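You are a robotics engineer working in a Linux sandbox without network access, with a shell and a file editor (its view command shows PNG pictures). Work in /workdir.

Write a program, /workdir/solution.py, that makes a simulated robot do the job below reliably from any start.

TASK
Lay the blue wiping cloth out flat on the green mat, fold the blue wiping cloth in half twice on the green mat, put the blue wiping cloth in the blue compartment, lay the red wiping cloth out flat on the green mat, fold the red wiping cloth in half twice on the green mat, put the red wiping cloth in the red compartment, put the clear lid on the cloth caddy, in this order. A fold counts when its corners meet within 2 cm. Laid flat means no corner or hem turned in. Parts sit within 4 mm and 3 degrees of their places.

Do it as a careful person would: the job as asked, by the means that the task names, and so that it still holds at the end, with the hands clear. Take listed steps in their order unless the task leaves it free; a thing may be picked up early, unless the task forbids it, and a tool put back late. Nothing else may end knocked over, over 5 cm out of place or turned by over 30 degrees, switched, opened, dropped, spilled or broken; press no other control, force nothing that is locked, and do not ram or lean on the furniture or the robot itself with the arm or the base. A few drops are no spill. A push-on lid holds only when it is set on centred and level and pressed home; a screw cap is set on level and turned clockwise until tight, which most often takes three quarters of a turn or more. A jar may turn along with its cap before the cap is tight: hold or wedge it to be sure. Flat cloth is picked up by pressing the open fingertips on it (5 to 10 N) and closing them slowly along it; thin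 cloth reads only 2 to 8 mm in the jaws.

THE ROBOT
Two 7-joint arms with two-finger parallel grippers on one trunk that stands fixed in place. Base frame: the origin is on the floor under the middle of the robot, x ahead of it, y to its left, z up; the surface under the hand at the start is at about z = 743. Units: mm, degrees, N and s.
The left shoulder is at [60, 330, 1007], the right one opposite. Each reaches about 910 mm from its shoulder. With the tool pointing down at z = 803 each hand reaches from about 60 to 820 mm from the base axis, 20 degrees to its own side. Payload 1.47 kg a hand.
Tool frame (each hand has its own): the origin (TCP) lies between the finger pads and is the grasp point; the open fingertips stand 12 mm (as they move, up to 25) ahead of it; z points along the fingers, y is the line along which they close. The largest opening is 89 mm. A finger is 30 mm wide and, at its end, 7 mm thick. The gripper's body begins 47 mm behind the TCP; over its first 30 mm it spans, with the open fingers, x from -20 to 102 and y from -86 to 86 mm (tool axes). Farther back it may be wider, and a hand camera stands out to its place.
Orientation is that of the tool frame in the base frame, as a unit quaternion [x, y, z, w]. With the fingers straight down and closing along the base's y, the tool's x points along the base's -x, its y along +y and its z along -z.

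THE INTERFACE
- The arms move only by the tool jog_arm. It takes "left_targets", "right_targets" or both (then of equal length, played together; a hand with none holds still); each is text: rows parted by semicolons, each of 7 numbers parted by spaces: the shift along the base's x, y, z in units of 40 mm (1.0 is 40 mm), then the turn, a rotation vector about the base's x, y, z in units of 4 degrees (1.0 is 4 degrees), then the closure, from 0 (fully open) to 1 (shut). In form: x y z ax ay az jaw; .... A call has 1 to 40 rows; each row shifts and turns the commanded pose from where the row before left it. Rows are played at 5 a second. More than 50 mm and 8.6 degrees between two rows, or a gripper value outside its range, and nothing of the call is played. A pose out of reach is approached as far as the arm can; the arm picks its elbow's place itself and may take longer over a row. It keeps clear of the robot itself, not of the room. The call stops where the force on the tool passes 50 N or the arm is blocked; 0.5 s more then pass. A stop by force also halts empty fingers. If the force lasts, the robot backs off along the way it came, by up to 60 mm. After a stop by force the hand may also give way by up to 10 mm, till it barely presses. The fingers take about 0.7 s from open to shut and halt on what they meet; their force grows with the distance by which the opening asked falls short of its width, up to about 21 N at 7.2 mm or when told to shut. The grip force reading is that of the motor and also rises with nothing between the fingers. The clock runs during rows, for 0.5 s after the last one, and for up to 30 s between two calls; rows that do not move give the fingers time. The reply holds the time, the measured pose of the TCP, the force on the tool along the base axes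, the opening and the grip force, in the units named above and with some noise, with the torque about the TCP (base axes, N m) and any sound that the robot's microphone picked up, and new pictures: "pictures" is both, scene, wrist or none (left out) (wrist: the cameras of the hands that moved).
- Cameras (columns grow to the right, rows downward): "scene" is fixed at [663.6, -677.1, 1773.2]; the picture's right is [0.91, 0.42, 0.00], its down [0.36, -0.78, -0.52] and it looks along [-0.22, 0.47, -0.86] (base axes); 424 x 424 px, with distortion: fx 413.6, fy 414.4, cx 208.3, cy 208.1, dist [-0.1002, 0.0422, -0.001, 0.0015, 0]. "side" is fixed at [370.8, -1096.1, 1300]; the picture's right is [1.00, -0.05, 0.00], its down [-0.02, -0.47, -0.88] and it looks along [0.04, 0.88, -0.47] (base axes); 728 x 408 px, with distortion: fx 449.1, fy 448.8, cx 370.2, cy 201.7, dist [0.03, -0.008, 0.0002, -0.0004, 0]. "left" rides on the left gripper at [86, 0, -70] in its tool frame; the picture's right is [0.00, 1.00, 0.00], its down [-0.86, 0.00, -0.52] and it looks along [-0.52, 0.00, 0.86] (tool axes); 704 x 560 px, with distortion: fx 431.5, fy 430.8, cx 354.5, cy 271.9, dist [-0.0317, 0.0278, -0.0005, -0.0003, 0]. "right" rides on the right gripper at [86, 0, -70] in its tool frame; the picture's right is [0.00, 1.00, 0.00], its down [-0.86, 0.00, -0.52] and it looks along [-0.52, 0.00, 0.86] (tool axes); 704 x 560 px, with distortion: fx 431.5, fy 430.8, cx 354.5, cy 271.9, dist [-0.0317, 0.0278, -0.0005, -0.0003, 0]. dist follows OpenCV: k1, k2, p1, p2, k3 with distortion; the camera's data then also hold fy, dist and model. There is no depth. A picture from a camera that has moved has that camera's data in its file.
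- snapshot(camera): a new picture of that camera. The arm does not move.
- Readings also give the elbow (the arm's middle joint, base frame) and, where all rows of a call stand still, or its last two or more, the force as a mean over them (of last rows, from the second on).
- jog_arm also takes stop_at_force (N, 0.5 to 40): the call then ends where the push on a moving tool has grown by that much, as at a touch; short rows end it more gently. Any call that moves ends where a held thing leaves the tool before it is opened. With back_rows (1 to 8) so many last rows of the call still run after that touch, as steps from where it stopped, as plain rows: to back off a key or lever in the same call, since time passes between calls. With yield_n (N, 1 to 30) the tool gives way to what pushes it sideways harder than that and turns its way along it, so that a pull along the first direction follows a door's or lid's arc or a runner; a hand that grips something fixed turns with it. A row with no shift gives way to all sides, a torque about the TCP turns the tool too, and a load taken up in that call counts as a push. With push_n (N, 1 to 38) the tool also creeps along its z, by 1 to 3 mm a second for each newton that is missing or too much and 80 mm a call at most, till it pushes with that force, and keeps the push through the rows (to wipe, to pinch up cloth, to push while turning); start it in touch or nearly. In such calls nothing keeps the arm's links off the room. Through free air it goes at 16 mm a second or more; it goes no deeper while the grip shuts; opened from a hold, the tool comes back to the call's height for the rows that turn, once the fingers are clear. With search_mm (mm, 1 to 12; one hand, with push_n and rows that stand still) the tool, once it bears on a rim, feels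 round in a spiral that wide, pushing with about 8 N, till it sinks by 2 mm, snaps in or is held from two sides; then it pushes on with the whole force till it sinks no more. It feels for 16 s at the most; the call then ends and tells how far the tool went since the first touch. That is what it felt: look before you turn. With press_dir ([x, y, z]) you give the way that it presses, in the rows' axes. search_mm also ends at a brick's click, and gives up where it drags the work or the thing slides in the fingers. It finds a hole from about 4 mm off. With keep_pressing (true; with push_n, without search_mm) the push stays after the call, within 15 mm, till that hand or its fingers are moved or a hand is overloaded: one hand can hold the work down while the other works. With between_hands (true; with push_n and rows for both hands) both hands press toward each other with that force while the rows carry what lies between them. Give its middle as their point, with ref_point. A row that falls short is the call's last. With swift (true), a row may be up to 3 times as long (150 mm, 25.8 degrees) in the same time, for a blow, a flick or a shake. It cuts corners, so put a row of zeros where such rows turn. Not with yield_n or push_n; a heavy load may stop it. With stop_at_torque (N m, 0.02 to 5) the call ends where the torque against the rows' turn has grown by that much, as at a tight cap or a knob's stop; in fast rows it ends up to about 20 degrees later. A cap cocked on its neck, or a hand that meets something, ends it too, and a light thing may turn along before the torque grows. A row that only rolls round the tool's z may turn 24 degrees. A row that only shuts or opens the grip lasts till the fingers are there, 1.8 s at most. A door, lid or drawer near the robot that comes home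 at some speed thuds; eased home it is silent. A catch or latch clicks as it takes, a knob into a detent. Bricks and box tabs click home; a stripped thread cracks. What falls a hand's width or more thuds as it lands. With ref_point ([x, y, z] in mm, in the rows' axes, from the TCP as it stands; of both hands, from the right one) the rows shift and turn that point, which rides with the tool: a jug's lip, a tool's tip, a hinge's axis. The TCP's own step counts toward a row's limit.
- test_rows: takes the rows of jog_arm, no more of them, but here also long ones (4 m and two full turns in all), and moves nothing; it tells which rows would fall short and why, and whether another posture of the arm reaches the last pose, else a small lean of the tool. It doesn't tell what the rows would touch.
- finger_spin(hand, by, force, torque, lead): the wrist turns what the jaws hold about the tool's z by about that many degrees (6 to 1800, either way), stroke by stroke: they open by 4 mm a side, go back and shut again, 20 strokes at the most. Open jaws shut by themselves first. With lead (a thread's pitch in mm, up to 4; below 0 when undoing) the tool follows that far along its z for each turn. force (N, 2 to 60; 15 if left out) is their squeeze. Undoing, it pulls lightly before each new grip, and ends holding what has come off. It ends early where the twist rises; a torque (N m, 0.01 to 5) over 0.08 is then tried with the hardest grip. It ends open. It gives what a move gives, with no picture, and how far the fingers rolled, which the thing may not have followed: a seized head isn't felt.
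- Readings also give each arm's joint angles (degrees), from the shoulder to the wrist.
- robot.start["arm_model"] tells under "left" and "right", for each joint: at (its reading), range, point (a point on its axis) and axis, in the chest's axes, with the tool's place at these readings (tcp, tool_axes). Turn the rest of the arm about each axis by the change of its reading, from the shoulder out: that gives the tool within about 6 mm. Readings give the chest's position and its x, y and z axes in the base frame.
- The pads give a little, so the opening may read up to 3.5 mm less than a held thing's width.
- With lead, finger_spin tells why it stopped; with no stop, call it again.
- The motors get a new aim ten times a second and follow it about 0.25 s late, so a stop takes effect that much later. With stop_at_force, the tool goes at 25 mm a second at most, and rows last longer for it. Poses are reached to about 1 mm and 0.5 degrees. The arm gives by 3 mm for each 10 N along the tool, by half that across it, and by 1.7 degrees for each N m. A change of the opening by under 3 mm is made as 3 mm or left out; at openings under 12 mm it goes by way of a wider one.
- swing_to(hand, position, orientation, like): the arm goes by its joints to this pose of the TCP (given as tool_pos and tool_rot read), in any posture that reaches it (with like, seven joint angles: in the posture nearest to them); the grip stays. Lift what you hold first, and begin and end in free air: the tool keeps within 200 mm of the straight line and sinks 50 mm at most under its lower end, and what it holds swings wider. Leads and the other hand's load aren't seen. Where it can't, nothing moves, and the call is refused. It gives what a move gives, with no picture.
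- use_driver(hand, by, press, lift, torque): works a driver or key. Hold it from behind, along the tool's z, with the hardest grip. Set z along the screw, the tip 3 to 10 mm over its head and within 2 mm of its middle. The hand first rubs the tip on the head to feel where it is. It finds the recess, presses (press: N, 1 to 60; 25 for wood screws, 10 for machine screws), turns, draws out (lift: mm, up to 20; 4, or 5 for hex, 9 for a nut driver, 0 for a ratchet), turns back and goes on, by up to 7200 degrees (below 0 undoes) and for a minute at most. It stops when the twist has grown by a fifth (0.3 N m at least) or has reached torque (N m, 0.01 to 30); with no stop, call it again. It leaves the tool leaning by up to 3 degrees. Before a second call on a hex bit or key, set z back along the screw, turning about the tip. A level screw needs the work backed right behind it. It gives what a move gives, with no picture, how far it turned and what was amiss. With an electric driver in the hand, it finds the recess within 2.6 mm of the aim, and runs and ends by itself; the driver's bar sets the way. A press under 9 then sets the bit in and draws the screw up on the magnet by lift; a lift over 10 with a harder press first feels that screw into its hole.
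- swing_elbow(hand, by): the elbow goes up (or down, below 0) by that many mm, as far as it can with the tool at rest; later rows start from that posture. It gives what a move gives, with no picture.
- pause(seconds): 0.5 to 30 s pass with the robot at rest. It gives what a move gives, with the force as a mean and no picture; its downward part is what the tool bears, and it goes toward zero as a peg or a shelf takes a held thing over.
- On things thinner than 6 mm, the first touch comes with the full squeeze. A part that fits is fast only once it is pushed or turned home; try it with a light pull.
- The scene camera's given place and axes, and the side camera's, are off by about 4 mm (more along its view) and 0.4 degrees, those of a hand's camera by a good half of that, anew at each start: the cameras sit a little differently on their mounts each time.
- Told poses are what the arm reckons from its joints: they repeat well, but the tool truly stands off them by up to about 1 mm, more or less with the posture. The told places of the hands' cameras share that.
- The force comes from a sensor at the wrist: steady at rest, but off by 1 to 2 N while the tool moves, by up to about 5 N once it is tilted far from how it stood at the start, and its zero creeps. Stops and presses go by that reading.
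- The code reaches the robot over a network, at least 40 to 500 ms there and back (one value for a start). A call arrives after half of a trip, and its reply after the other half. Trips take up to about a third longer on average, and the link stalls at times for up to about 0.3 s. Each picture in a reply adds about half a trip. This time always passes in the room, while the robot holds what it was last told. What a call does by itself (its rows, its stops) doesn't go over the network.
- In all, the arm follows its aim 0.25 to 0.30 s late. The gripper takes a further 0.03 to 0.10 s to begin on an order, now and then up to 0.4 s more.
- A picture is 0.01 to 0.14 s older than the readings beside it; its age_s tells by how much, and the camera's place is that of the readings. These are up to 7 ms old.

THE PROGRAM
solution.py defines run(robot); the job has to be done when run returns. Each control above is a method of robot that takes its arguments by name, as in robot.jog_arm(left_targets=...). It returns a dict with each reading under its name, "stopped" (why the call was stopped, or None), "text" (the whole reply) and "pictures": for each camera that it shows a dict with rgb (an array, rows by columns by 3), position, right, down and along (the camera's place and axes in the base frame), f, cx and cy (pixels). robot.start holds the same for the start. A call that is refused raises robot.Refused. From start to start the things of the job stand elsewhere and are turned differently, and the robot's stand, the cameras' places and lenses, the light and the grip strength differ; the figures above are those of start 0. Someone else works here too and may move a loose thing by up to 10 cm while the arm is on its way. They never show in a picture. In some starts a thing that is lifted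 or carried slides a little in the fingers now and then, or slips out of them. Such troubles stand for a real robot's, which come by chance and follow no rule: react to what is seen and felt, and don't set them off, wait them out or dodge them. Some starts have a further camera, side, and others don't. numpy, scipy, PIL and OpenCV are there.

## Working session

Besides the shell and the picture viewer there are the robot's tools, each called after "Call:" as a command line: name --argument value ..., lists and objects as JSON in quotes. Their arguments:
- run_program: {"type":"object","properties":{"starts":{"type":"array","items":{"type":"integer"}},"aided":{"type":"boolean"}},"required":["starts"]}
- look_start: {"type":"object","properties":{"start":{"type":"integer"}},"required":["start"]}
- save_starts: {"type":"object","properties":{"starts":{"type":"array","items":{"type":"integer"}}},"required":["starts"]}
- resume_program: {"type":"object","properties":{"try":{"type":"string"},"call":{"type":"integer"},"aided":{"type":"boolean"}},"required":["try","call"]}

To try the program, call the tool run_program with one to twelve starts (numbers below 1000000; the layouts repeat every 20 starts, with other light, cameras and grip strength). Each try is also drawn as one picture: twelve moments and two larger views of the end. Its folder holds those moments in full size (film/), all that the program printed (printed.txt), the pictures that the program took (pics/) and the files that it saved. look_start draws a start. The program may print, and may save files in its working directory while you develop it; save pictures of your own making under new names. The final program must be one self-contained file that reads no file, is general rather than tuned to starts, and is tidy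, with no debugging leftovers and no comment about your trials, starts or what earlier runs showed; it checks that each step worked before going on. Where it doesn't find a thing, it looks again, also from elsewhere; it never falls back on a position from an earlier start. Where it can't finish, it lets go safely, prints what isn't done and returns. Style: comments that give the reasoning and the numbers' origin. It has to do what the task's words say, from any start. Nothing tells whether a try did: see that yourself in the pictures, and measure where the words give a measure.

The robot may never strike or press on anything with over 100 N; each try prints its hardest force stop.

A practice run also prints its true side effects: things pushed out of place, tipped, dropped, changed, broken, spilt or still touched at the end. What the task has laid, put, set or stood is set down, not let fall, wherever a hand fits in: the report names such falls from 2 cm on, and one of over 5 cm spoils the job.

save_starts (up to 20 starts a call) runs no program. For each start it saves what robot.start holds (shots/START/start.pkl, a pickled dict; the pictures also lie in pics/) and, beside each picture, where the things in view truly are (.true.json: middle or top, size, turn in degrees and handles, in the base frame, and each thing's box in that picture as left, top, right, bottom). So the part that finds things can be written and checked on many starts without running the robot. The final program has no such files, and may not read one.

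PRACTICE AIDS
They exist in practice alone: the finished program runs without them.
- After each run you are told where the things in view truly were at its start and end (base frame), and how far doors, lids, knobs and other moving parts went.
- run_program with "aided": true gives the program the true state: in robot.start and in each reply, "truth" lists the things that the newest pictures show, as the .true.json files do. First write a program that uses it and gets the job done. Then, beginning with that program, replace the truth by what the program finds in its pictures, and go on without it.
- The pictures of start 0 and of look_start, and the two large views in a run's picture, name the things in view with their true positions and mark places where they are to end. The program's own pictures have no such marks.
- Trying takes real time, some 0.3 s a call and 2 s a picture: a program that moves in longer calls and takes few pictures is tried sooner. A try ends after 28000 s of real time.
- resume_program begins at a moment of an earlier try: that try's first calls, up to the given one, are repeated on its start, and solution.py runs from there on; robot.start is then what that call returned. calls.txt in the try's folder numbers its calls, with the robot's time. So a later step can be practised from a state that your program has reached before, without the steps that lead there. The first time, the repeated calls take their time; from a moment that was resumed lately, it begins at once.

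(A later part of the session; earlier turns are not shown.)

```bash
cd /workdir; cat src/c_cloth.py
```

```text
# ---------------------------------------------------------------- handling cloth

HELD = 1.0          # shut jaws read 0, a pinch of cloth 1.5 or more
DROP = SIDE - 29    # a cloth hangs this far from pinches at its hem
CLEAR = 14.0        # a hem is carried this much over a ramp's top: dragged the wrong way, it would tuck


def yaw_along(hand, way):
    """The yaw that puts the camera on the side `way`, or the nearest that the wrist allows."""
    low, high = YAW_RANGE[hand]
    middle = (low + high) / 2
    yaw = np.degrees(np.arctan2(-way[1], -way[0]))
    return float(np.clip(middle + (yaw - middle + 180) % 360 - 180, low, high))


def ramp(drop, doubt, shallow=4.0):
    """Travel and height of a hand that lays down a cloth that hangs by drop +- doubt.

    A hem tucks under if the cloth is stood on it. So the way falls by only 1 in `shallow`
    while the hem may be touching down. It never gets steeper than 1 in 1, for then the
    hand would pay out more cloth than it covers ground, and that makes a pleat.
    """
    rod = drop - doubt
    points = [(0.0, drop + doubt)]
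    for z, run in ((rod - 6, shallow), (0.8 * rod - 5, 2.0), (35.0, 1.0), (30.0, 3.0)):
        points.append((points[-1][0] + run * (points[-1][1] - z), z))
    return points


def roll_for(yaw, way, lean):
    """The roll that makes the fingertips trail by `lean` when the hand goes along `way`."""
    return lean * np.sign(np.array([-np.sin(np.radians(yaw)), np.cos(np.radians(yaw))]) @ way)


class Handling:
    """What the hands can do with a cloth: pinch, hang, stretch, lay down, let go, smooth."""

    def __init__(self, arms):
        self.arms = arms

    def touch(self, poses, press):
        """Set the fingertips down on the cloth; returns poses that push by `press` (hand -> N)."""
        arms, down = self.arms, {}
        for h, p in poses.items():
            # Fingertips on cloth stand 2 mm over what it lies on; leaning ones stand on a corner.
            corner = abs(arms.frame(h, p)[1][2, :2]) @ [15, p[6] / 2 + 5]
            down[h] = changed(p, (0, 0, 2 + corner - tip_shortfall(p[6]) - GIVE * press[h]))
        arms.travel({h: changed(p, (0, 0, 14 + GIVE * press[h])) for h, p in down.items()})
        zero = {h: arms.force(h)[2] for h in poses}
        for _ in range(7):
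            arms.move(down, 8.0, hold=1)
            push = {h: arms.force(h)[2] - zero[h] for h in poses}
            down = {h: changed(down[h], (0, 0, GIVE * (f - press[h]) - 0.7 * (f < 1))) for h, f in push.items()}
            if all(max(1.0, 0.8 * press[h] - 1.5) <= f <= press[h] + 6 for h, f in push.items()):
                return down
        raise Trouble("the fingertips do not come to rest on the cloth")

    def pinch(self, holds, opening=36.0, press=4.0, floor=MAT_Z, pitch=None, roll=0.0, slide=(0, 0), pace=9.0):
        """Press the open fingertips on the cloth, close them along it, and lift a little.

        A narrow, light pinch takes the top layer alone; a wide, firm one takes all layers.
        """
        poses, ways = {h: changed(pose(xy, floor, yaw, opening, pitch[h] if pitch else 0.0), roll=roll) for h, (xy, yaw) in holds.items()}, {}
        for h, p in self.touch(poses, dict.fromkeys(holds, press)).items():
            # Openings under 12 mm go by way of a wider one, so the steps end at 13. The
            # slight turns keep the rows at their pace, and z follows the fingers' swing.
            widths = [*np.linspace(opening, 13, int(opening / pace)), 0, 0, 0]
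            way = [changed(p, (*np.multiply(slide, (opening - w) / 2), tip_shortfall(opening) - tip_shortfall(w)), opening=w,
                           yaw=p[3] + 0.6 * (k % 2)) for k, w in enumerate(widths, 1)]
            ways[h] = way + [changed(way[-1], (0, 0, up)) for up in (8, 20)]
        self.arms.move(ways)
        self.check_holds(holds)

    def check_holds(self, hands):
        for h in hands:
            if self.arms.width(h) < HELD:
                raise Trouble("the %s hand holds no cloth" % h)

    def let_go(self, hands, opening=40.0):
        """Open where the hands are; rise slowly until the fingers are off the cloth."""
        self.arms.move({h: [changed(self.arms.pose[h], (0, 0, up), opening=opening)
                            for up in (1, 2, 10, 90)] for h in hands})

    def spread(self, hands, way):
        """Undo a pinch at a hem: open while pressing, and draw the hem out along `way`."""
        ways = {}
        for h in hands:
            p = changed(self.arms.pose[h], z=MAT_Z + 2 - GIVE * V["spread"])
            # The rear finger all but stands on the cloth, while the front one takes the hem along.
            ways[h] = [p] + [changed(p, (*((w / 2 + V["draw"] * w / 44) * np.asarray(way)), -tip_shortfall(w)), opening=w)
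                             for w in (13.0, 21.0, 29.0, 37.0, 44.0, 44.0)]
            ways[h] += [changed(ways[h][-1], (0, 0, up)) for up in (8, 90)]
        self.arms.move(ways)

    def slip_off(self, hands, way):
        """Let go of a fold with leaning fingers: forward first, or they would flick it back."""
        self.arms.move({h: [changed(self.arms.pose[h], (*(u * np.asarray(way)), up), opening=18.0)
                            for u, up in ((1, 1), (3, 2), (14, 5), (30, 14), (36, 80))] for h in hands})

    def stretch(self):
        """Part the hands until the cloth is taut; returns how far apart they may stay."""
        arms = self.arms
        line = unit((arms.pose["left"] - arms.pose["right"])[:2])
        arms.move({h: changed(arms.pose[h], (*(90 * OUTWARD[h] * line), 30)) for h in HANDS},
                  3.7, stop_at_force=V["pull"])
        self.check_holds(HANDS)
        # The stop comes 0.25 s late, which is about 4 mm for each hand.
        return length((arms.pose["left"] - arms.pose["right"])[:2]) - 8

    def carry_pair(self, middle, z, span, yaws=None, lean=0.0):
        """Lift a cloth by both hands, `span` apart, to hang along y.

        The hands turn with the line between them, unless their yaws are given.
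        """
        arms = self.arms
        left, right = arms.pose["left"][:2], arms.pose["right"][:2]
        here, turn = (left + right) / 2, np.arctan2(*(left - right))
        yaws = yaws or {h: arms.pose[h][3] + np.degrees(turn) for h in HANDS}
        # A camera between the hands needs 200 mm of span and two need 240; else their hands lean apart.
        inward = [h for h in HANDS if abs(yaws[h]) < 180]
        pitch = {h: np.clip(0.6 * (160 + 40 * len(inward) - span), 0, 28) * (h in inward) for h in HANDS}
        ways = {h: [] for h in HANDS}
        for part, rise in ((0.0, 0.08), (0.2, 0.6), (0.45, 0.92), (0.75, 1.0), (1.0, 1.0)):
            line = np.array([np.sin(turn * (1 - part)), np.cos(turn * (1 - part))])
            for h in HANDS:
                p = arms.pose[h]
                to = pose(here + part * (middle - here) + OUTWARD[h] * span / 2 * line, p[2] + rise * (z - p[2]),
                          p[3] + part * (yaws[h] - p[3]), 0.0, min(1.0, 0.5 + rise) * pitch[h])
                ways[h].append(changed(to, roll=part * roll_for(yaws[h], (1, 0), lean)))
        arms.move(ways, 46.0, hold=2)
        self.check_holds(HANDS)

    def lay(self, hands, way, points, land=2.0, step=28.0, back=12.0):
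        """Draw a hanging cloth down along `way` by a ramp of (travel, height) points."""
        arms, way = self.arms, np.asarray(way, float)
        # Going back while landing leaves slack, so that the held part is not pulled under.
        end = points[-1][0]
        points = [*points, (end - back / 3, 22), (end - back * 2 / 3, 16), (end - back, land + 4), (end - back, land)]
        arms.move({h: [changed(arms.pose[h], (*(u * way), 0), z=MAT_Z + z) for u, z in points]
                   for h in hands}, step)
        self.check_holds(hands)

    def stroke(self, hand, start, stroke, pin):
        """Stroke the cloth outward with shut fingertips while the other hand pins it down."""
        arms, other = self.arms, OTHER[hand]
        # The pinning hand comes from its own side and leans that way, to keep the wrists apart.
        poses = {hand: pose(start, MAT_Z + 1, yaw_for(hand, across(stroke), 90 * OUTWARD[hand])),
                 other: pose(pin, MAT_Z + 1, 90 * OUTWARD[other], 0.0, 25.0)}
        ready = {hand: changed(poses[hand], z=TRAVEL_Z),
                 other: changed(poses[other], (0, 190 * OUTWARD[other], 0), z=TRAVEL_Z)}
        arms.travel(ready)
        down = self.touch(poses, {hand: 3.0, other: 9.0})
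        arms.move(down)
        # The stack under the fingertips gets thinner on the way, so the robot keeps the push up.
        arms.move({hand: changed(down[hand], (*stroke, 0))}, 7.0, push_n=V["wipe"])
        arms.move({hand: changed(arms.pose[hand], z=TRAVEL_Z),
                   other: [changed(arms.pose[other], z=MAT_Z + 50), ready[other]]})
```

```bash
cd /workdir; cat src/d_job.py
```

```text
# ---------------------------------------------------------------- the job

LOOK_YAW = {"left": 90.0, "right": -150.0}
V = dict(lean=0.0, shallow=5.0, taut=0.0, step=24.0, bias=0.0, w=60.0, out=2.0, press=10.0, back=0.0, pull=3.5, wipe=4.0,
         spread=5.0, draw=10.0, land=4.0, w1=36.0, tilt=0.0, slide=0.0, pace=9.0, deep=35.0, anchor=1.0)
OPEN = 0.72 * SEEN ** 2  # ridges and a pleat cover up a quarter at most; more is a flap


class Job:
    def __init__(self, robot):
        self.robot = robot
        self.arms = Arms(robot)
        self.hands = Handling(self.arms)
        self.mat = None
        self.places = {}

    # ---- looking

    def aside(self, hand):
        """Where a hand waits outside the other's view of the mat."""
        return pose((self.mat[0] - 60, self.mat[1] + 380 * OUTWARD[hand]), 900, self.arms.pose[hand][3], 40.0)

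    def make_room(self, hand):
        """Send the other hand aside if it is not there yet."""
        goal = self.aside(OTHER[hand])
        if length((goal - self.arms.pose[OTHER[hand]])[:3]) > 20:
            self.arms.travel({OTHER[hand]: goal})

    def look(self, hand, xy, height=420.0, alone=False, yaw=None):
        """A top view round xy. The other hand steps aside unless this one moves `alone`."""
        goals = {hand: look_pose(xy, height, LOOK_YAW[hand] if yaw is None else yaw)}
        if not alone:
            goals[OTHER[hand]] = self.aside(OTHER[hand])
        self.arms.travel(goals)
        return TopView(self.arms.picture(hand), xy)

    def mat_from(self, hand, yaw):
        view = self.look(hand, self.mat, yaw=yaw)
        return view.patches(colour_mask(view.rgb, "green"), 15000)[0]

    def find_mat(self):
        guess = np.array([480.0, 0.0])
        views = [TopView(shot, guess, (400, 500)) for shot in self.robot.start["pictures"].values()]
        seen = [p for v in views for p in v.patches(colour_mask(v.rgb, "green"), 15000)]
        self.mat = max(seen, key=lambda p: p.area).centre if seen else guess
        for _ in range(3):
            first, guess = self.mat_from("right", -85.0), self.mat
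            self.mat, _, self.mat_size = first.box()
            if length(self.mat - guess) < 40:
                break
        # A camera's error on its mount turns with the hand: looks from two sides tell it from the mat's place.
        mats = first, self.mat_from("right", -205.0), self.mat_from("left", 100.0)
        axes = [np.array([m.view.shot["right"], m.view.shot["down"]])[:, :2].T for m in mats]
        error = np.linalg.solve(axes[0] - axes[1], mats[0].box()[0] - mats[1].box()[0])
        self.mat = self.mat - axes[0] @ error
        self.arms.camera_error = {"right": error, "left": np.linalg.solve(axes[2], mats[2].box()[0] - self.mat)}
        print("mats", [(m.box()[0].round(1), m.box()[2].round(1)) for m in mats])
        # The cloth is worked on a little toward the robot, where both hands reach all of it.
        self.middle = self.mat + [-12.0, np.clip(-0.1 * self.mat[1], -8, 8)]
        self.caddy = self.mat + [0, -300]

    def cloth_in(self, view, colour):
        found = [p for p in view.cloths(colour) if p.area > 6000 and p.centre[1] > self.mat[1] - 200
                 and p.centre[0] > self.mat[0] - 260]
        return min(found, key=lambda p: length(p.centre - self.mat), default=None)

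    def find_cloth(self, colour):
        place = self.places.get(colour, self.mat + [0, 300])
        for _ in range(3):
            hand = "left" if place[1] > self.mat[1] + 120 else "right"
            cloth = self.cloth_in(self.look(hand, place), colour)
            if cloth is None:
                raise Trouble("the %s cloth is not in view" % colour)
            off, place = length(cloth.centre - place), cloth.centre
            centred = off < 150
            self.places[colour] = place
            if cloth.whole and centred or off < 30:
                break
        return cloth

    def held_cloth(self, colour, hand, xy):
        cloth = self.cloth_in(self.look(hand, xy, 380.0, alone=True), colour)
        if cloth is None:
            raise Trouble("the %s cloth is not where it was laid" % colour)
        return cloth

    # ---- laying flat

    def floor(self, xy):
        return MAT_Z if (abs(xy - self.mat) < self.mat_size / 2 + 15).all() else TABLE_Z

    def corner_hold(self, hand, cloth, corner, edge):
        """Place and yaw for a pinch at a corner, its ridge along the edge that leaves by `edge`.

        26 mm in from that edge, the outer fingertip just stands on the hem. As in a pair
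        of hands, the left hand has its camera over the edge, the right one away from it.
        """
        side = corner.ahead + corner.behind
        inward = across(edge) * np.sign(across(edge) @ side)
        spot = cloth.foothold(corner.place + 20 * edge + 28 * inward, edge, 36.0)
        return spot, yaw_along(hand, OUTWARD[hand] * edge)

    def next_hold(self, hand, cloth):
        """The best corner for this hand while the other one holds on, or None."""
        arms, options = self.arms, []
        held = arms.pose[OTHER[hand]][:2]
        for corner in cloth.corners():
            toward = unit(held - corner.place)
            for edge in (corner.ahead, corner.behind):
                spot, yaw = self.corner_hold(hand, cloth, corner, edge)
                # A corner that lies in line with the hands is the one that was just let go.
                fresh = self.released is None or length(spot - self.released) > 70
                if fresh and arms.reaches(hand, spot) and all(
                        arms.gap({hand: pose(spot, MAT_Z + up, yaw, 36.0)}) > 8 for up in (0, 35, 70, 100)):
                    options.append((corner.doubt - edge @ toward + abs(yaw - PAIR_YAW[hand]) / 90, spot, yaw))
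        return min(options, key=lambda o: o[0])[1:] if options else None

    def trail(self, colour, cloth):
        """Lift a heap by its best corner in the left hand and draw it out long over the mat."""
        arms, hands = self.arms, self.hands
        corners = [c for c in cloth.corners() if arms.reaches("left", c.place + 33 * c.inward)]
        if not corners:
            raise Trouble("no corner of the %s cloth is within reach" % colour)
        corner = min(corners, key=lambda c: c.doubt)
        self.make_room("left")
        edge = max((corner.ahead, corner.behind), key=lambda e: abs(e[1]))
        spot = self.corner_hold("left", cloth, corner, edge)[0]
        hands.pinch({"left": (spot, yaw_for("left", edge, 90.0))}, floor=self.floor(spot))
        self.places[colour] = self.middle
        held, spot = arms.pose["left"], self.mat + [0, 40]
        side_look = pose(spot - [45, 250], MAT_Z + 160, -100.0, 89.0, 85.0)
        arms.move({"left": [changed(held, z=MAT_Z + 200), pose(spot, MAT_Z + 375, PAIR_YAW["left"])]})
        arms.move({"right": [changed(side_look, pitch=50.0), side_look]})
        hands.check_holds(["left"])
        drop = hanging_length(arms.picture("right"), arms.tip("left"), colour, self.mat)
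        way, lane = ramp(drop, 18), self.mat + [-90, -160]
        arms.move({"left": pose(lane, MAT_Z + way[0][1] + CLEAR, PAIR_YAW["left"]),
                   "right": pose(lane - [0, 330], MAT_Z + 240, -120.0, 89.0, LOOK_PITCH)}, hold=2)
        hands.lay(["left"], (0, 1), way, land=8.0, step=34.0)
        return self.held_cloth(colour, "right", arms.pose["left"][:2] - [0, 250])

    def lay_pair(self, way, points, span, yaws=None, step=34.0):
        """Lay a cloth from both hands so that it would lie in the middle of the mat."""
        # The way begins no nearer than 185 mm, where the hands would meet the arms' feet.
        start = max(self.middle[0] + (80 - points[-1][0]) * way, 185.0)
        self.hands.carry_pair(np.array([start, self.middle[1]]), MAT_Z + points[0][1] + CLEAR, span, yaws)
        self.hands.lay(HANDS, (way, 0), points, step=step)

    def unfurl(self, colour, cloth):
        """Open a heap so that a hem lies free.

        Drawn out by one corner, it ends in the opposite one. Laid down from these two it is
        a triangle, whose tip is a third corner; from that and its neighbour it falls open.
        """
        arms, hands = self.arms, self.hands
        cloth, self.released = self.trail(colour, cloth), None
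        for hand, way in (("right", 1), ("left", -1), ("right", 1)):
            hold = self.next_hold(hand, cloth)
            if hold is None:
                break
            try:
                hands.pinch({hand: hold}, press=4.5, floor=self.floor(hold[0]))
            except Trouble:
                if arms.pose[hand][6] > 0 or arms.width(hand) >= HELD:
                    raise
                hold = self.next_hold(hand, self.held_cloth(colour, hand, hold[0] + 0.2 * (hold[0] - arms.pose[OTHER[hand]][:2])))
                if hold is None:
                    break
                hands.pinch({hand: hold}, 44.0, 8.0, self.floor(hold[0]))
            span = hands.stretch()
            print("span %.0f" % span)
            if span < 150:
                raise Trouble("the hands hold the cloth too near together")
            # Pinches at the ends of an edge are 230 apart, those across the cloth 290 or more.
            diagonal = span > 255
            self.lay_pair(way, ramp(172, 24) if diagonal else ramp(DROP - 14, 16), span, PAIR_YAW)
            if not diagonal:
                break
            free = OTHER[hand]
            self.released = arms.pose[free][:2]
            hands.let_go([free])
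            arms.raise_elbows([hand])
            cloth = self.held_cloth(colour, free, self.middle + [-20 * way, 40 * OUTWARD[free]])
        hands.let_go([h for h in HANDS if arms.pose[h][6] == 0])

    def hem_holds(self, cloth):
        """The best two pinches on one hem, and the side (1 far, -1 near) that it has to go to."""
        arms, options = self.arms, []
        for doubt, first, last in cloth.hems():
            edge = unit(last - first)
            spots = [cloth.foothold(end + 22 * s * edge + 30 * across(edge), edge, 36.0, 40)
                     for end, s in ((first, 1), (last, -1))]
            # The cloth has to trail on the side that it lies on now, or the held hem turns over.
            for way in (1, -1):
                spot = dict(zip(("right", "left"), spots[::way]))
                turn = np.degrees(np.arctan2(*(way * edge)))
                if abs(turn) > 105 or not all(arms.reaches(h, spot[h]) for h in HANDS):
                    continue
                for rank, ends in enumerate(((90, -270), (90, -90), (270, -90), (270, -270))):
                    yaws = {h: end - turn for h, end in zip(HANDS, ends)}
                    if (all(YAW_RANGE[h][0] <= yaws[h] <= YAW_RANGE[h][1] for h in HANDS)
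                            and arms.gap({h: pose(spot[h], MAT_Z, yaws[h], 36.0) for h in HANDS}) > 10):
                        options.append((doubt + abs(turn) / 45 + rank / 4, {h: (spot[h], yaws[h]) for h in HANDS}, way))
        return min(options, key=lambda o: o[0])[1:] if options else (None, None)

    def lay_by_hem(self, holds, way):
        """Take a hem by both ends and lay the cloth down anew; the rest falls open."""
        self.hands.pinch(holds, press=5.0, floor=min(self.floor(xy) for xy, _ in holds.values()))
        self.lay_pair(way, ramp(DROP, 9), length(holds["left"][0] - holds["right"][0]) - 1, step=26.0)
        self.hands.spread(HANDS, (way, 0))

    def smooth(self, cloth, way):
        """Stroke out the pleat that the pinches have left along the hem on side `way`."""
        centre, axis, size = cloth.box()
        for hand in HANDS:
            out, side = way * axis, OUTWARD[hand] * across(axis)
            reach_out, reach_side = (cloth.outline - centre) @ out, (cloth.outline - centre) @ side
            wide = reach_side[reach_out > size[0] / 2 - 70].max()
            lane = reach_out[abs(reach_side - wide + 22) < 8]
            if (lane > 0).any() and (lane < 0).any():
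                far, near = np.median(lane[lane > 0]), np.median(lane[lane < 0])
                # The stroke is as long as that side is short; beyond that the fingertips slip.
                short = SEEN - (far - near)
                if short > 6:
                    start = centre + (far - 11) * out + (wide - 21) * side
                    self.hands.stroke(hand, start, min(short + 6, 70) * out, start - 165 * out - 25 * side)

    def on_mat(self, cloth):
        return bool((abs(cloth.outline - self.mat) < self.mat_size / 2 + 3).all())

    def is_flat(self, cloth):
        sides, cut, dent = cloth.measures()
        return cloth.whole and self.on_mat(cloth) and sides.min() > SEEN - 13 and cut < 11 and dent < 14

    def lay_flat(self, colour):
        cloth, misses = self.find_cloth(colour), 0
        for _ in range(8):
            if self.is_flat(cloth):
                return cloth
            holds, way = self.hem_holds(cloth)
            if holds is None or misses > 1:
                self.unfurl(colour, cloth)
                cloth, misses = self.find_cloth(colour), 0
                continue
            self.lay_by_hem(holds, way)
            self.places[colour] = self.middle
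            cloth = self.find_cloth(colour)
            misses += cloth.area < OPEN
            for _ in range(2):
                if cloth.area > OPEN and not self.is_flat(cloth):
                    area = cloth.area
                    self.smooth(cloth, way)
                    cloth = self.find_cloth(colour)
                    if cloth.area < area + 0.01 * SEEN ** 2:
                        break
        if not self.is_flat(cloth):
            raise Trouble("the %s cloth does not come flat" % colour)
        return cloth

    # ---- folding

    def fold_first(self, cloth):
        """Lift the cloth along its middle line, so that the halves hang together, and lay it down."""
        hands = self.hands
        ends = cloth.square()
        left, right = (ends[0] + ends[1]) / 2, (ends[2] + ends[3]) / 2
        line = unit(right - left)
        left, right = (cloth.halfway(p, line) + V["bias"] * across(line) for p in (left + 23 * line, right - 23 * line))
        line = unit(right - left)
        hands.pinch({"left": (left, yaw_along("left", line)), "right": (right, yaw_along("right", line))}, V["w1"], 7.0)
        points = ramp(SIDE / 2 - V["w1"] / 2 + 8, 10, V["shallow"])
        end = np.clip(500, self.mat[0] - 25, self.mat[0] + 55)
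        hands.carry_pair(np.array([end - points[-1][0], self.middle[1]]), MAT_Z + points[0][1] + CLEAR,
                         length(right - left) + V["taut"], lean=V["lean"])
        hands.lay(HANDS, (1, 0), points, land=V["land"] + V["lean"] / 6, step=V["step"], back=V["back"])
        hands.slip_off(HANDS, (1, 0))

    def lay_packet(self, places, drop):
        """Lay the halves that hang from the hands (hand -> x, yaw, pitch) down toward the caddy."""
        arms, hands, points = self.arms, self.hands, ramp(drop, 13, V["shallow"])
        ways, start = {}, self.mat[1] + points[-1][0] - 60
        for h, (x, yaw, pitch) in places.items():
            top = pose((x, start), MAT_Z + points[0][1] + CLEAR, yaw, 0.0, pitch)
            ways[h] = [changed(arms.pose[h], z=top[2]), changed(top, roll=roll_for(yaw, (0, -1), V["lean"]))]
        arms.move(ways, 32.0, hold=3)
        hands.check_holds(places)
        low = max(abs(p[2]) for p in places.values()) / 4 + V["lean"] / 6
        hands.lay(places, (0, -1), points, land=V["land"] + low, step=V["step"], back=V["back"])

    def fold_second(self, cloth):
        """The same across the strip. The hands lean apart to find room so close together."""
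        arms, hands = self.arms, self.hands
        ends = cloth.square()
        far, near = (ends[1] + ends[2]) / 2, (ends[0] + ends[3]) / 2
        line = unit(far - near)
        far, near = (cloth.halfway(p, line) + V["bias"] * across(line) for p in (far - 29 * line, near + 27 * line))
        line, middle, half = unit(far - near), (far + near) / 2, length(far - near) / 2
        # The far end goes to the hand whose shoulder is nearer.
        side = dict(zip(HANDS, (1, -1) if self.mat[1] > 20 else (-1, 1)))
        pitch = {h: -20.0 - s * V["tilt"] for h, s in side.items()}
        holds = {h: (middle + s * half * line, yaw_along(h, s * line)) for h, s in side.items()}
        arms.travel({h: pose(xy + 70 * side[h] * line, TRAVEL_Z, yaw, V["w"], pitch[h]) for h, (xy, yaw) in holds.items()})
        hands.pinch(holds, V["w"], V["press"], MAT_Z + 1, pitch, slide=V["slide"] * across(line), pace=V["pace"])
        self.lay_packet({h: (middle[0] + s * (half + V["taut"] / 2), yaw_along(h, (s, 0)), -25.0) for h, s in side.items()},
                        SIDE / 2 - V["w"] / 2 + 12)
        hands.slip_off(HANDS, (0, -1))
        arms.move({h: changed(arms.pose[h], (60 * s, 0, 30)) for h, s in side.items()})

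    def take_packet(self, cloth):
        """Pinch all layers at the last fold; returns how far the packet will hang."""
        ends = cloth.square()
        back, hem = (ends[2] + ends[3]) / 2, (ends[0] + ends[1]) / 2
        line = unit(ends[2] - ends[3])
        self.make_room("right")
        yaw, opening = yaw_along("right", line), V["deep"] + V["out"]
        self.hands.pinch({"right": (back + (opening / 2 - V["out"]) * across(line), yaw)},
                         opening, V["press"], MAT_Z + 2, slide=V["anchor"] * across(line), pace=6.0)
        return length(hem - back) - V["deep"]

    def relay(self, cloth):
        tail = self.take_packet(cloth)
        self.lay_packet({"right": (cloth.centre[0], -180.0, 0.0)}, tail + 8)
        self.hands.slip_off(["right"], (0, -1))

    # ---- stowing

    def find_compartment(self, colour):
        """Centre of a compartment's coloured floor, seen from straight above."""
        place = self.mat + [-95 if colour == "blue" else 85, -305]
        for _ in range(3):
            view = self.look("right", place, 330.0)
            floors = [p for p in view.patches(colour_mask(view.rgb, colour), 15000) if length(p.centre - place) < 180]
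            if not floors:
                raise Trouble("the %s compartment is not in view" % colour)
            off, place = length(floors[0].box()[0] - place), floors[0].box()[0]
            if off < 40:
                return place
        return place

    def stow(self, cloth, place):
        """Take the packet by its last fold and draw it over the rim into the compartment."""
        arms, hands = self.arms, self.hands
        tail = self.take_packet(cloth)
        wall, end = place + [0, 88], tail + 14
        way = [pose(wall - [0, u], MAT_Z + z, -180.0) for u, z in
               ((-55, tail + 35), (0, tail + 12), (0.4 * tail, 46 + 0.35 * tail), (0.8 * tail, 60),
                (end - 6, 42), (end + 4, 24), (end + 4, 11))]
        arms.move({"right": [changed(arms.pose["right"], z=way[0][2]), way[0]]}, 30.0, hold=1)
        hands.check_holds(["right"])
        arms.move({"right": way[1:]}, 16.0)
        hands.check_holds(["right"])
        arms.move({"right": [changed(way[-1], (0, -u, up), opening=20.0) for u, up in ((1, 0), (3, 1), (12, 6), (14, 30), (10, 110))]})

    # ---- the lid

    def locate(self, name, place, finder):
        """What `finder` tells of a rigid thing. Two looks from opposite sides cancel the camera's error."""
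        self.make_room("right")
        for shift, height in (((0, 0), 350), ((0, 0), 480), ((130, -60), 480), ((-90, -60), 480), ((0, 120), 480)):
            finds, aim = [], place + shift
            for _ in range(5):
                # The first look is from the side that the wrist is turned to already.
                yaw = -270.0 if (self.arms.pose["right"][3] < -180) != bool(finds) else -90.0
                self.arms.travel({"right": look_pose(aim, height, yaw)})
                found = finder(self.arms.picture("right"), aim)
                if found is None:
                    break
                centred = height == 350 and length(found[:2] - aim) < (18 if finds else 45)
                finds, aim, height = finds + [found] if centred else [], found[:2], 350
                if len(finds) == 2:
                    return np.mean(finds, 0)
        raise Trouble("the %s is not to be found" % name)

    def feel_down(self, p, lowest):
        """Go down from the pose p to the first touch; returns the fingertips' height there."""
        self.arms.travel({"right": p})
        if not self.arms.move({"right": changed(p, z=lowest)}, 5.0, stop_at_force=4.0):
            return lowest
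        return self.arms.tip("right")[2] + tip_shortfall(p[6])

    def take_lid(self, lid, foot):
        """Grip the knob as deep as the lid allows; the lid's foot is no higher than `foot`."""
        arms = self.arms
        # The fingers close along the lid's length, so that its long ends cannot dip.
        above = pose(lid, foot + 46, lid[2] - 90, 60.0, lid[3])
        top = self.feel_down(above, TABLE_Z)
        # Shutting fingers grow longer, so the tips are set 2 mm over the lid as they will be then.
        arms.move({"right": [changed(above, z=top + 2), changed(above, z=top + 2, opening=0.0)]}, hold=3)
        print('grip', top, arms.width('right'))
        if abs(arms.width("right") - KNOB) > 4:
            raise Trouble("the knob is not in the fingers")

    def set_lid(self, place, foot):
        """Carry the lid low to a place (x, y, turn) and set it down with its foot at that height."""
        arms = self.arms
        held = arms.pose["right"]
        # 16 mm over the rim leave room for a lid that sinks in the fingers.
        over = pose(place, max(RIM_Z + 28, held[2] + 20), place[2] - 90)
        arms.move({"right": [changed(held, z=over[2]), over]}, 30.0, hold=1)
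        if abs(arms.width("right") - KNOB) > 4:
            raise Trouble("the lid has slipped")
        over = changed(over, (*(place[:2] - arms.tip("right")[:2]), 0))
        arms.move({"right": changed(over, z=foot + PLATE - 6)}, 3.0, stop_at_force=4.0)
        print('touch', (arms.tip('right') - [*place[:2], foot + PLATE + 2]).round(1))
        self.release_lid()

    def release_lid(self):
        p = changed(self.arms.pose["right"], z=self.arms.tip("right")[2], opening=60.0)
        self.arms.move({"right": [p, p, p, changed(p, (0, 0, 45))]})

    def jiggle_lid(self, caddy):
        """Push the knob 4 mm each way between loose fingers: the lip drops in as it passes its seat."""
        for turn in (caddy[2], caddy[2] - 90):
            over = pose(caddy, RIM_Z + 50, turn - 90, 60.0)
            self.feel_down(over, RIM_Z + PLATE + 4)
            loose = changed(self.arms.pose["right"], opening=KNOB + 5)
            way = [changed(loose, (*(u * heading(turn)), 0)) for u in (0, 0, 6.5, 6.5, -6.5, -6.5, 0)]
            self.arms.move({"right": way + [changed(loose, opening=60.0), over]}, 4.5)

    def lid_is_home(self, caddy):
        """A lid that is not in its seat has its lip on the rim, 7 mm higher, at one of two opposite corners."""
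        corner = 150 * heading(caddy[2]) + 60 * across(heading(caddy[2]))
        tops = [self.feel_down(pose(caddy[:2] + s * corner, RIM_Z + 18, caddy[2] - 90), RIM_Z - 3) for s in (1, -1)]
        self.arms.shift(["right"], z=TRAVEL_Z + 10)
        print('tops', tops)
        return all(abs(top - SEAT_Z - PLATE) < 3 for top in tops)

    def close_caddy(self):
        place, spare = self.caddy[:2] + [40, -240], None
        for _ in range(7):
            lid = self.locate("lid", place, lid_in)
            print('lid', lid.round(1), _thing(self.arms, 'clear lid'))
            try:
                if spare is not None and (abs(lid[:2] - self.caddy[:2]) < LID - 5).all():
                    # It lies wrong on the caddy, or leans on it: back to the table, to begin anew.
                    self.take_lid(lid, RIM_Z)
                    self.set_lid(spare, TABLE_Z)
                else:
                    spare = lid if spare is None else spare
                    self.caddy = self.locate("caddy", self.caddy[:2], caddy_in)
                    self.take_lid(lid, TABLE_Z)
                    self.set_lid(self.caddy, SEAT_Z)
                    for _ in range(2):
                        if self.lid_is_home(self.caddy):
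                            return
                        self.jiggle_lid(self.caddy)
                    if self.lid_is_home(self.caddy):
                        return
            except Trouble:
                fail()
                self.release_lid()
            place = self.arms.pose["right"][:2].copy()
        raise Trouble("the lid is not on the caddy")

    def recover(self):
        """Set down what the hands hold, over the mat, and open them."""
        arms = self.arms
        holding = [h for h in HANDS if arms.pose[h][6] == 0 and arms.width(h) >= HELD]
        for h in set(HANDS) - set(holding):
            if arms.pose[h][2] < TRAVEL_Z - 15:
                self.hands.let_go([h])
            arms.travel({h: self.aside(h)})
        if holding:
            here = np.mean([arms.pose[h][:3] for h in holding], 0)
            # Going down on a slope draws the cloth out long instead of heaping it up.
            shift = self.middle - here[:2]
            shift += unit(shift) * np.clip(here[2] - MAT_Z - length(shift), 0, 100)
            arms.move({h: changed(arms.pose[h], (*shift, 0), z=MAT_Z + 14, roll=0.0) for h in holding}, 30.0)
            self.hands.let_go(holding)


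def hanging_length(shot, top, colour, mat):
    """How far a cloth hangs below the point `top`, in a picture from the side."""
    sideways = unit(np.cross([0, 0, 1], top - shot["position"]))
    down, aside = np.mgrid[0:top[2] - MAT_Z, -130:131].astype(float)
    points = top + aside[..., None] * sideways - down[..., None] * np.array([0, 0, 1.0])
    rgb = cv2.remap(shot["rgb"], project(shot, points).astype(np.float32), None, cv2.INTER_LINEAR)
    # Only the table round the mat counts as background: beyond it stand other coloured things.
    sight = points - shot["position"]
    behind = shot["position"] + sight * ((MAT_Z - shot["position"][2]) / np.minimum(sight[..., 2:], -1))
    clear = (behind[..., 0] > mat[0] - 225) & (np.linalg.norm(behind[..., :2] - mat, axis=-1) < 640)
    mask = cv2.morphologyEx((colour_mask(rgb, colour) & clear).astype(np.uint8), cv2.MORPH_OPEN, disc(3))
    count, _, stats, _ = cv2.connectedComponentsWithStats(cv2.morphologyEx(mask, cv2.MORPH_CLOSE, disc(11)))
    if count < 2:
        return 200.0  # it ends above that background, and no cloth hangs much shorter
    part = stats[1 + np.argmax(stats[1:, cv2.CC_STAT_AREA])]
    return float(part[cv2.CC_STAT_TOP] + part[cv2.CC_STAT_HEIGHT]) + 4  # the pale hem goes unseen
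```

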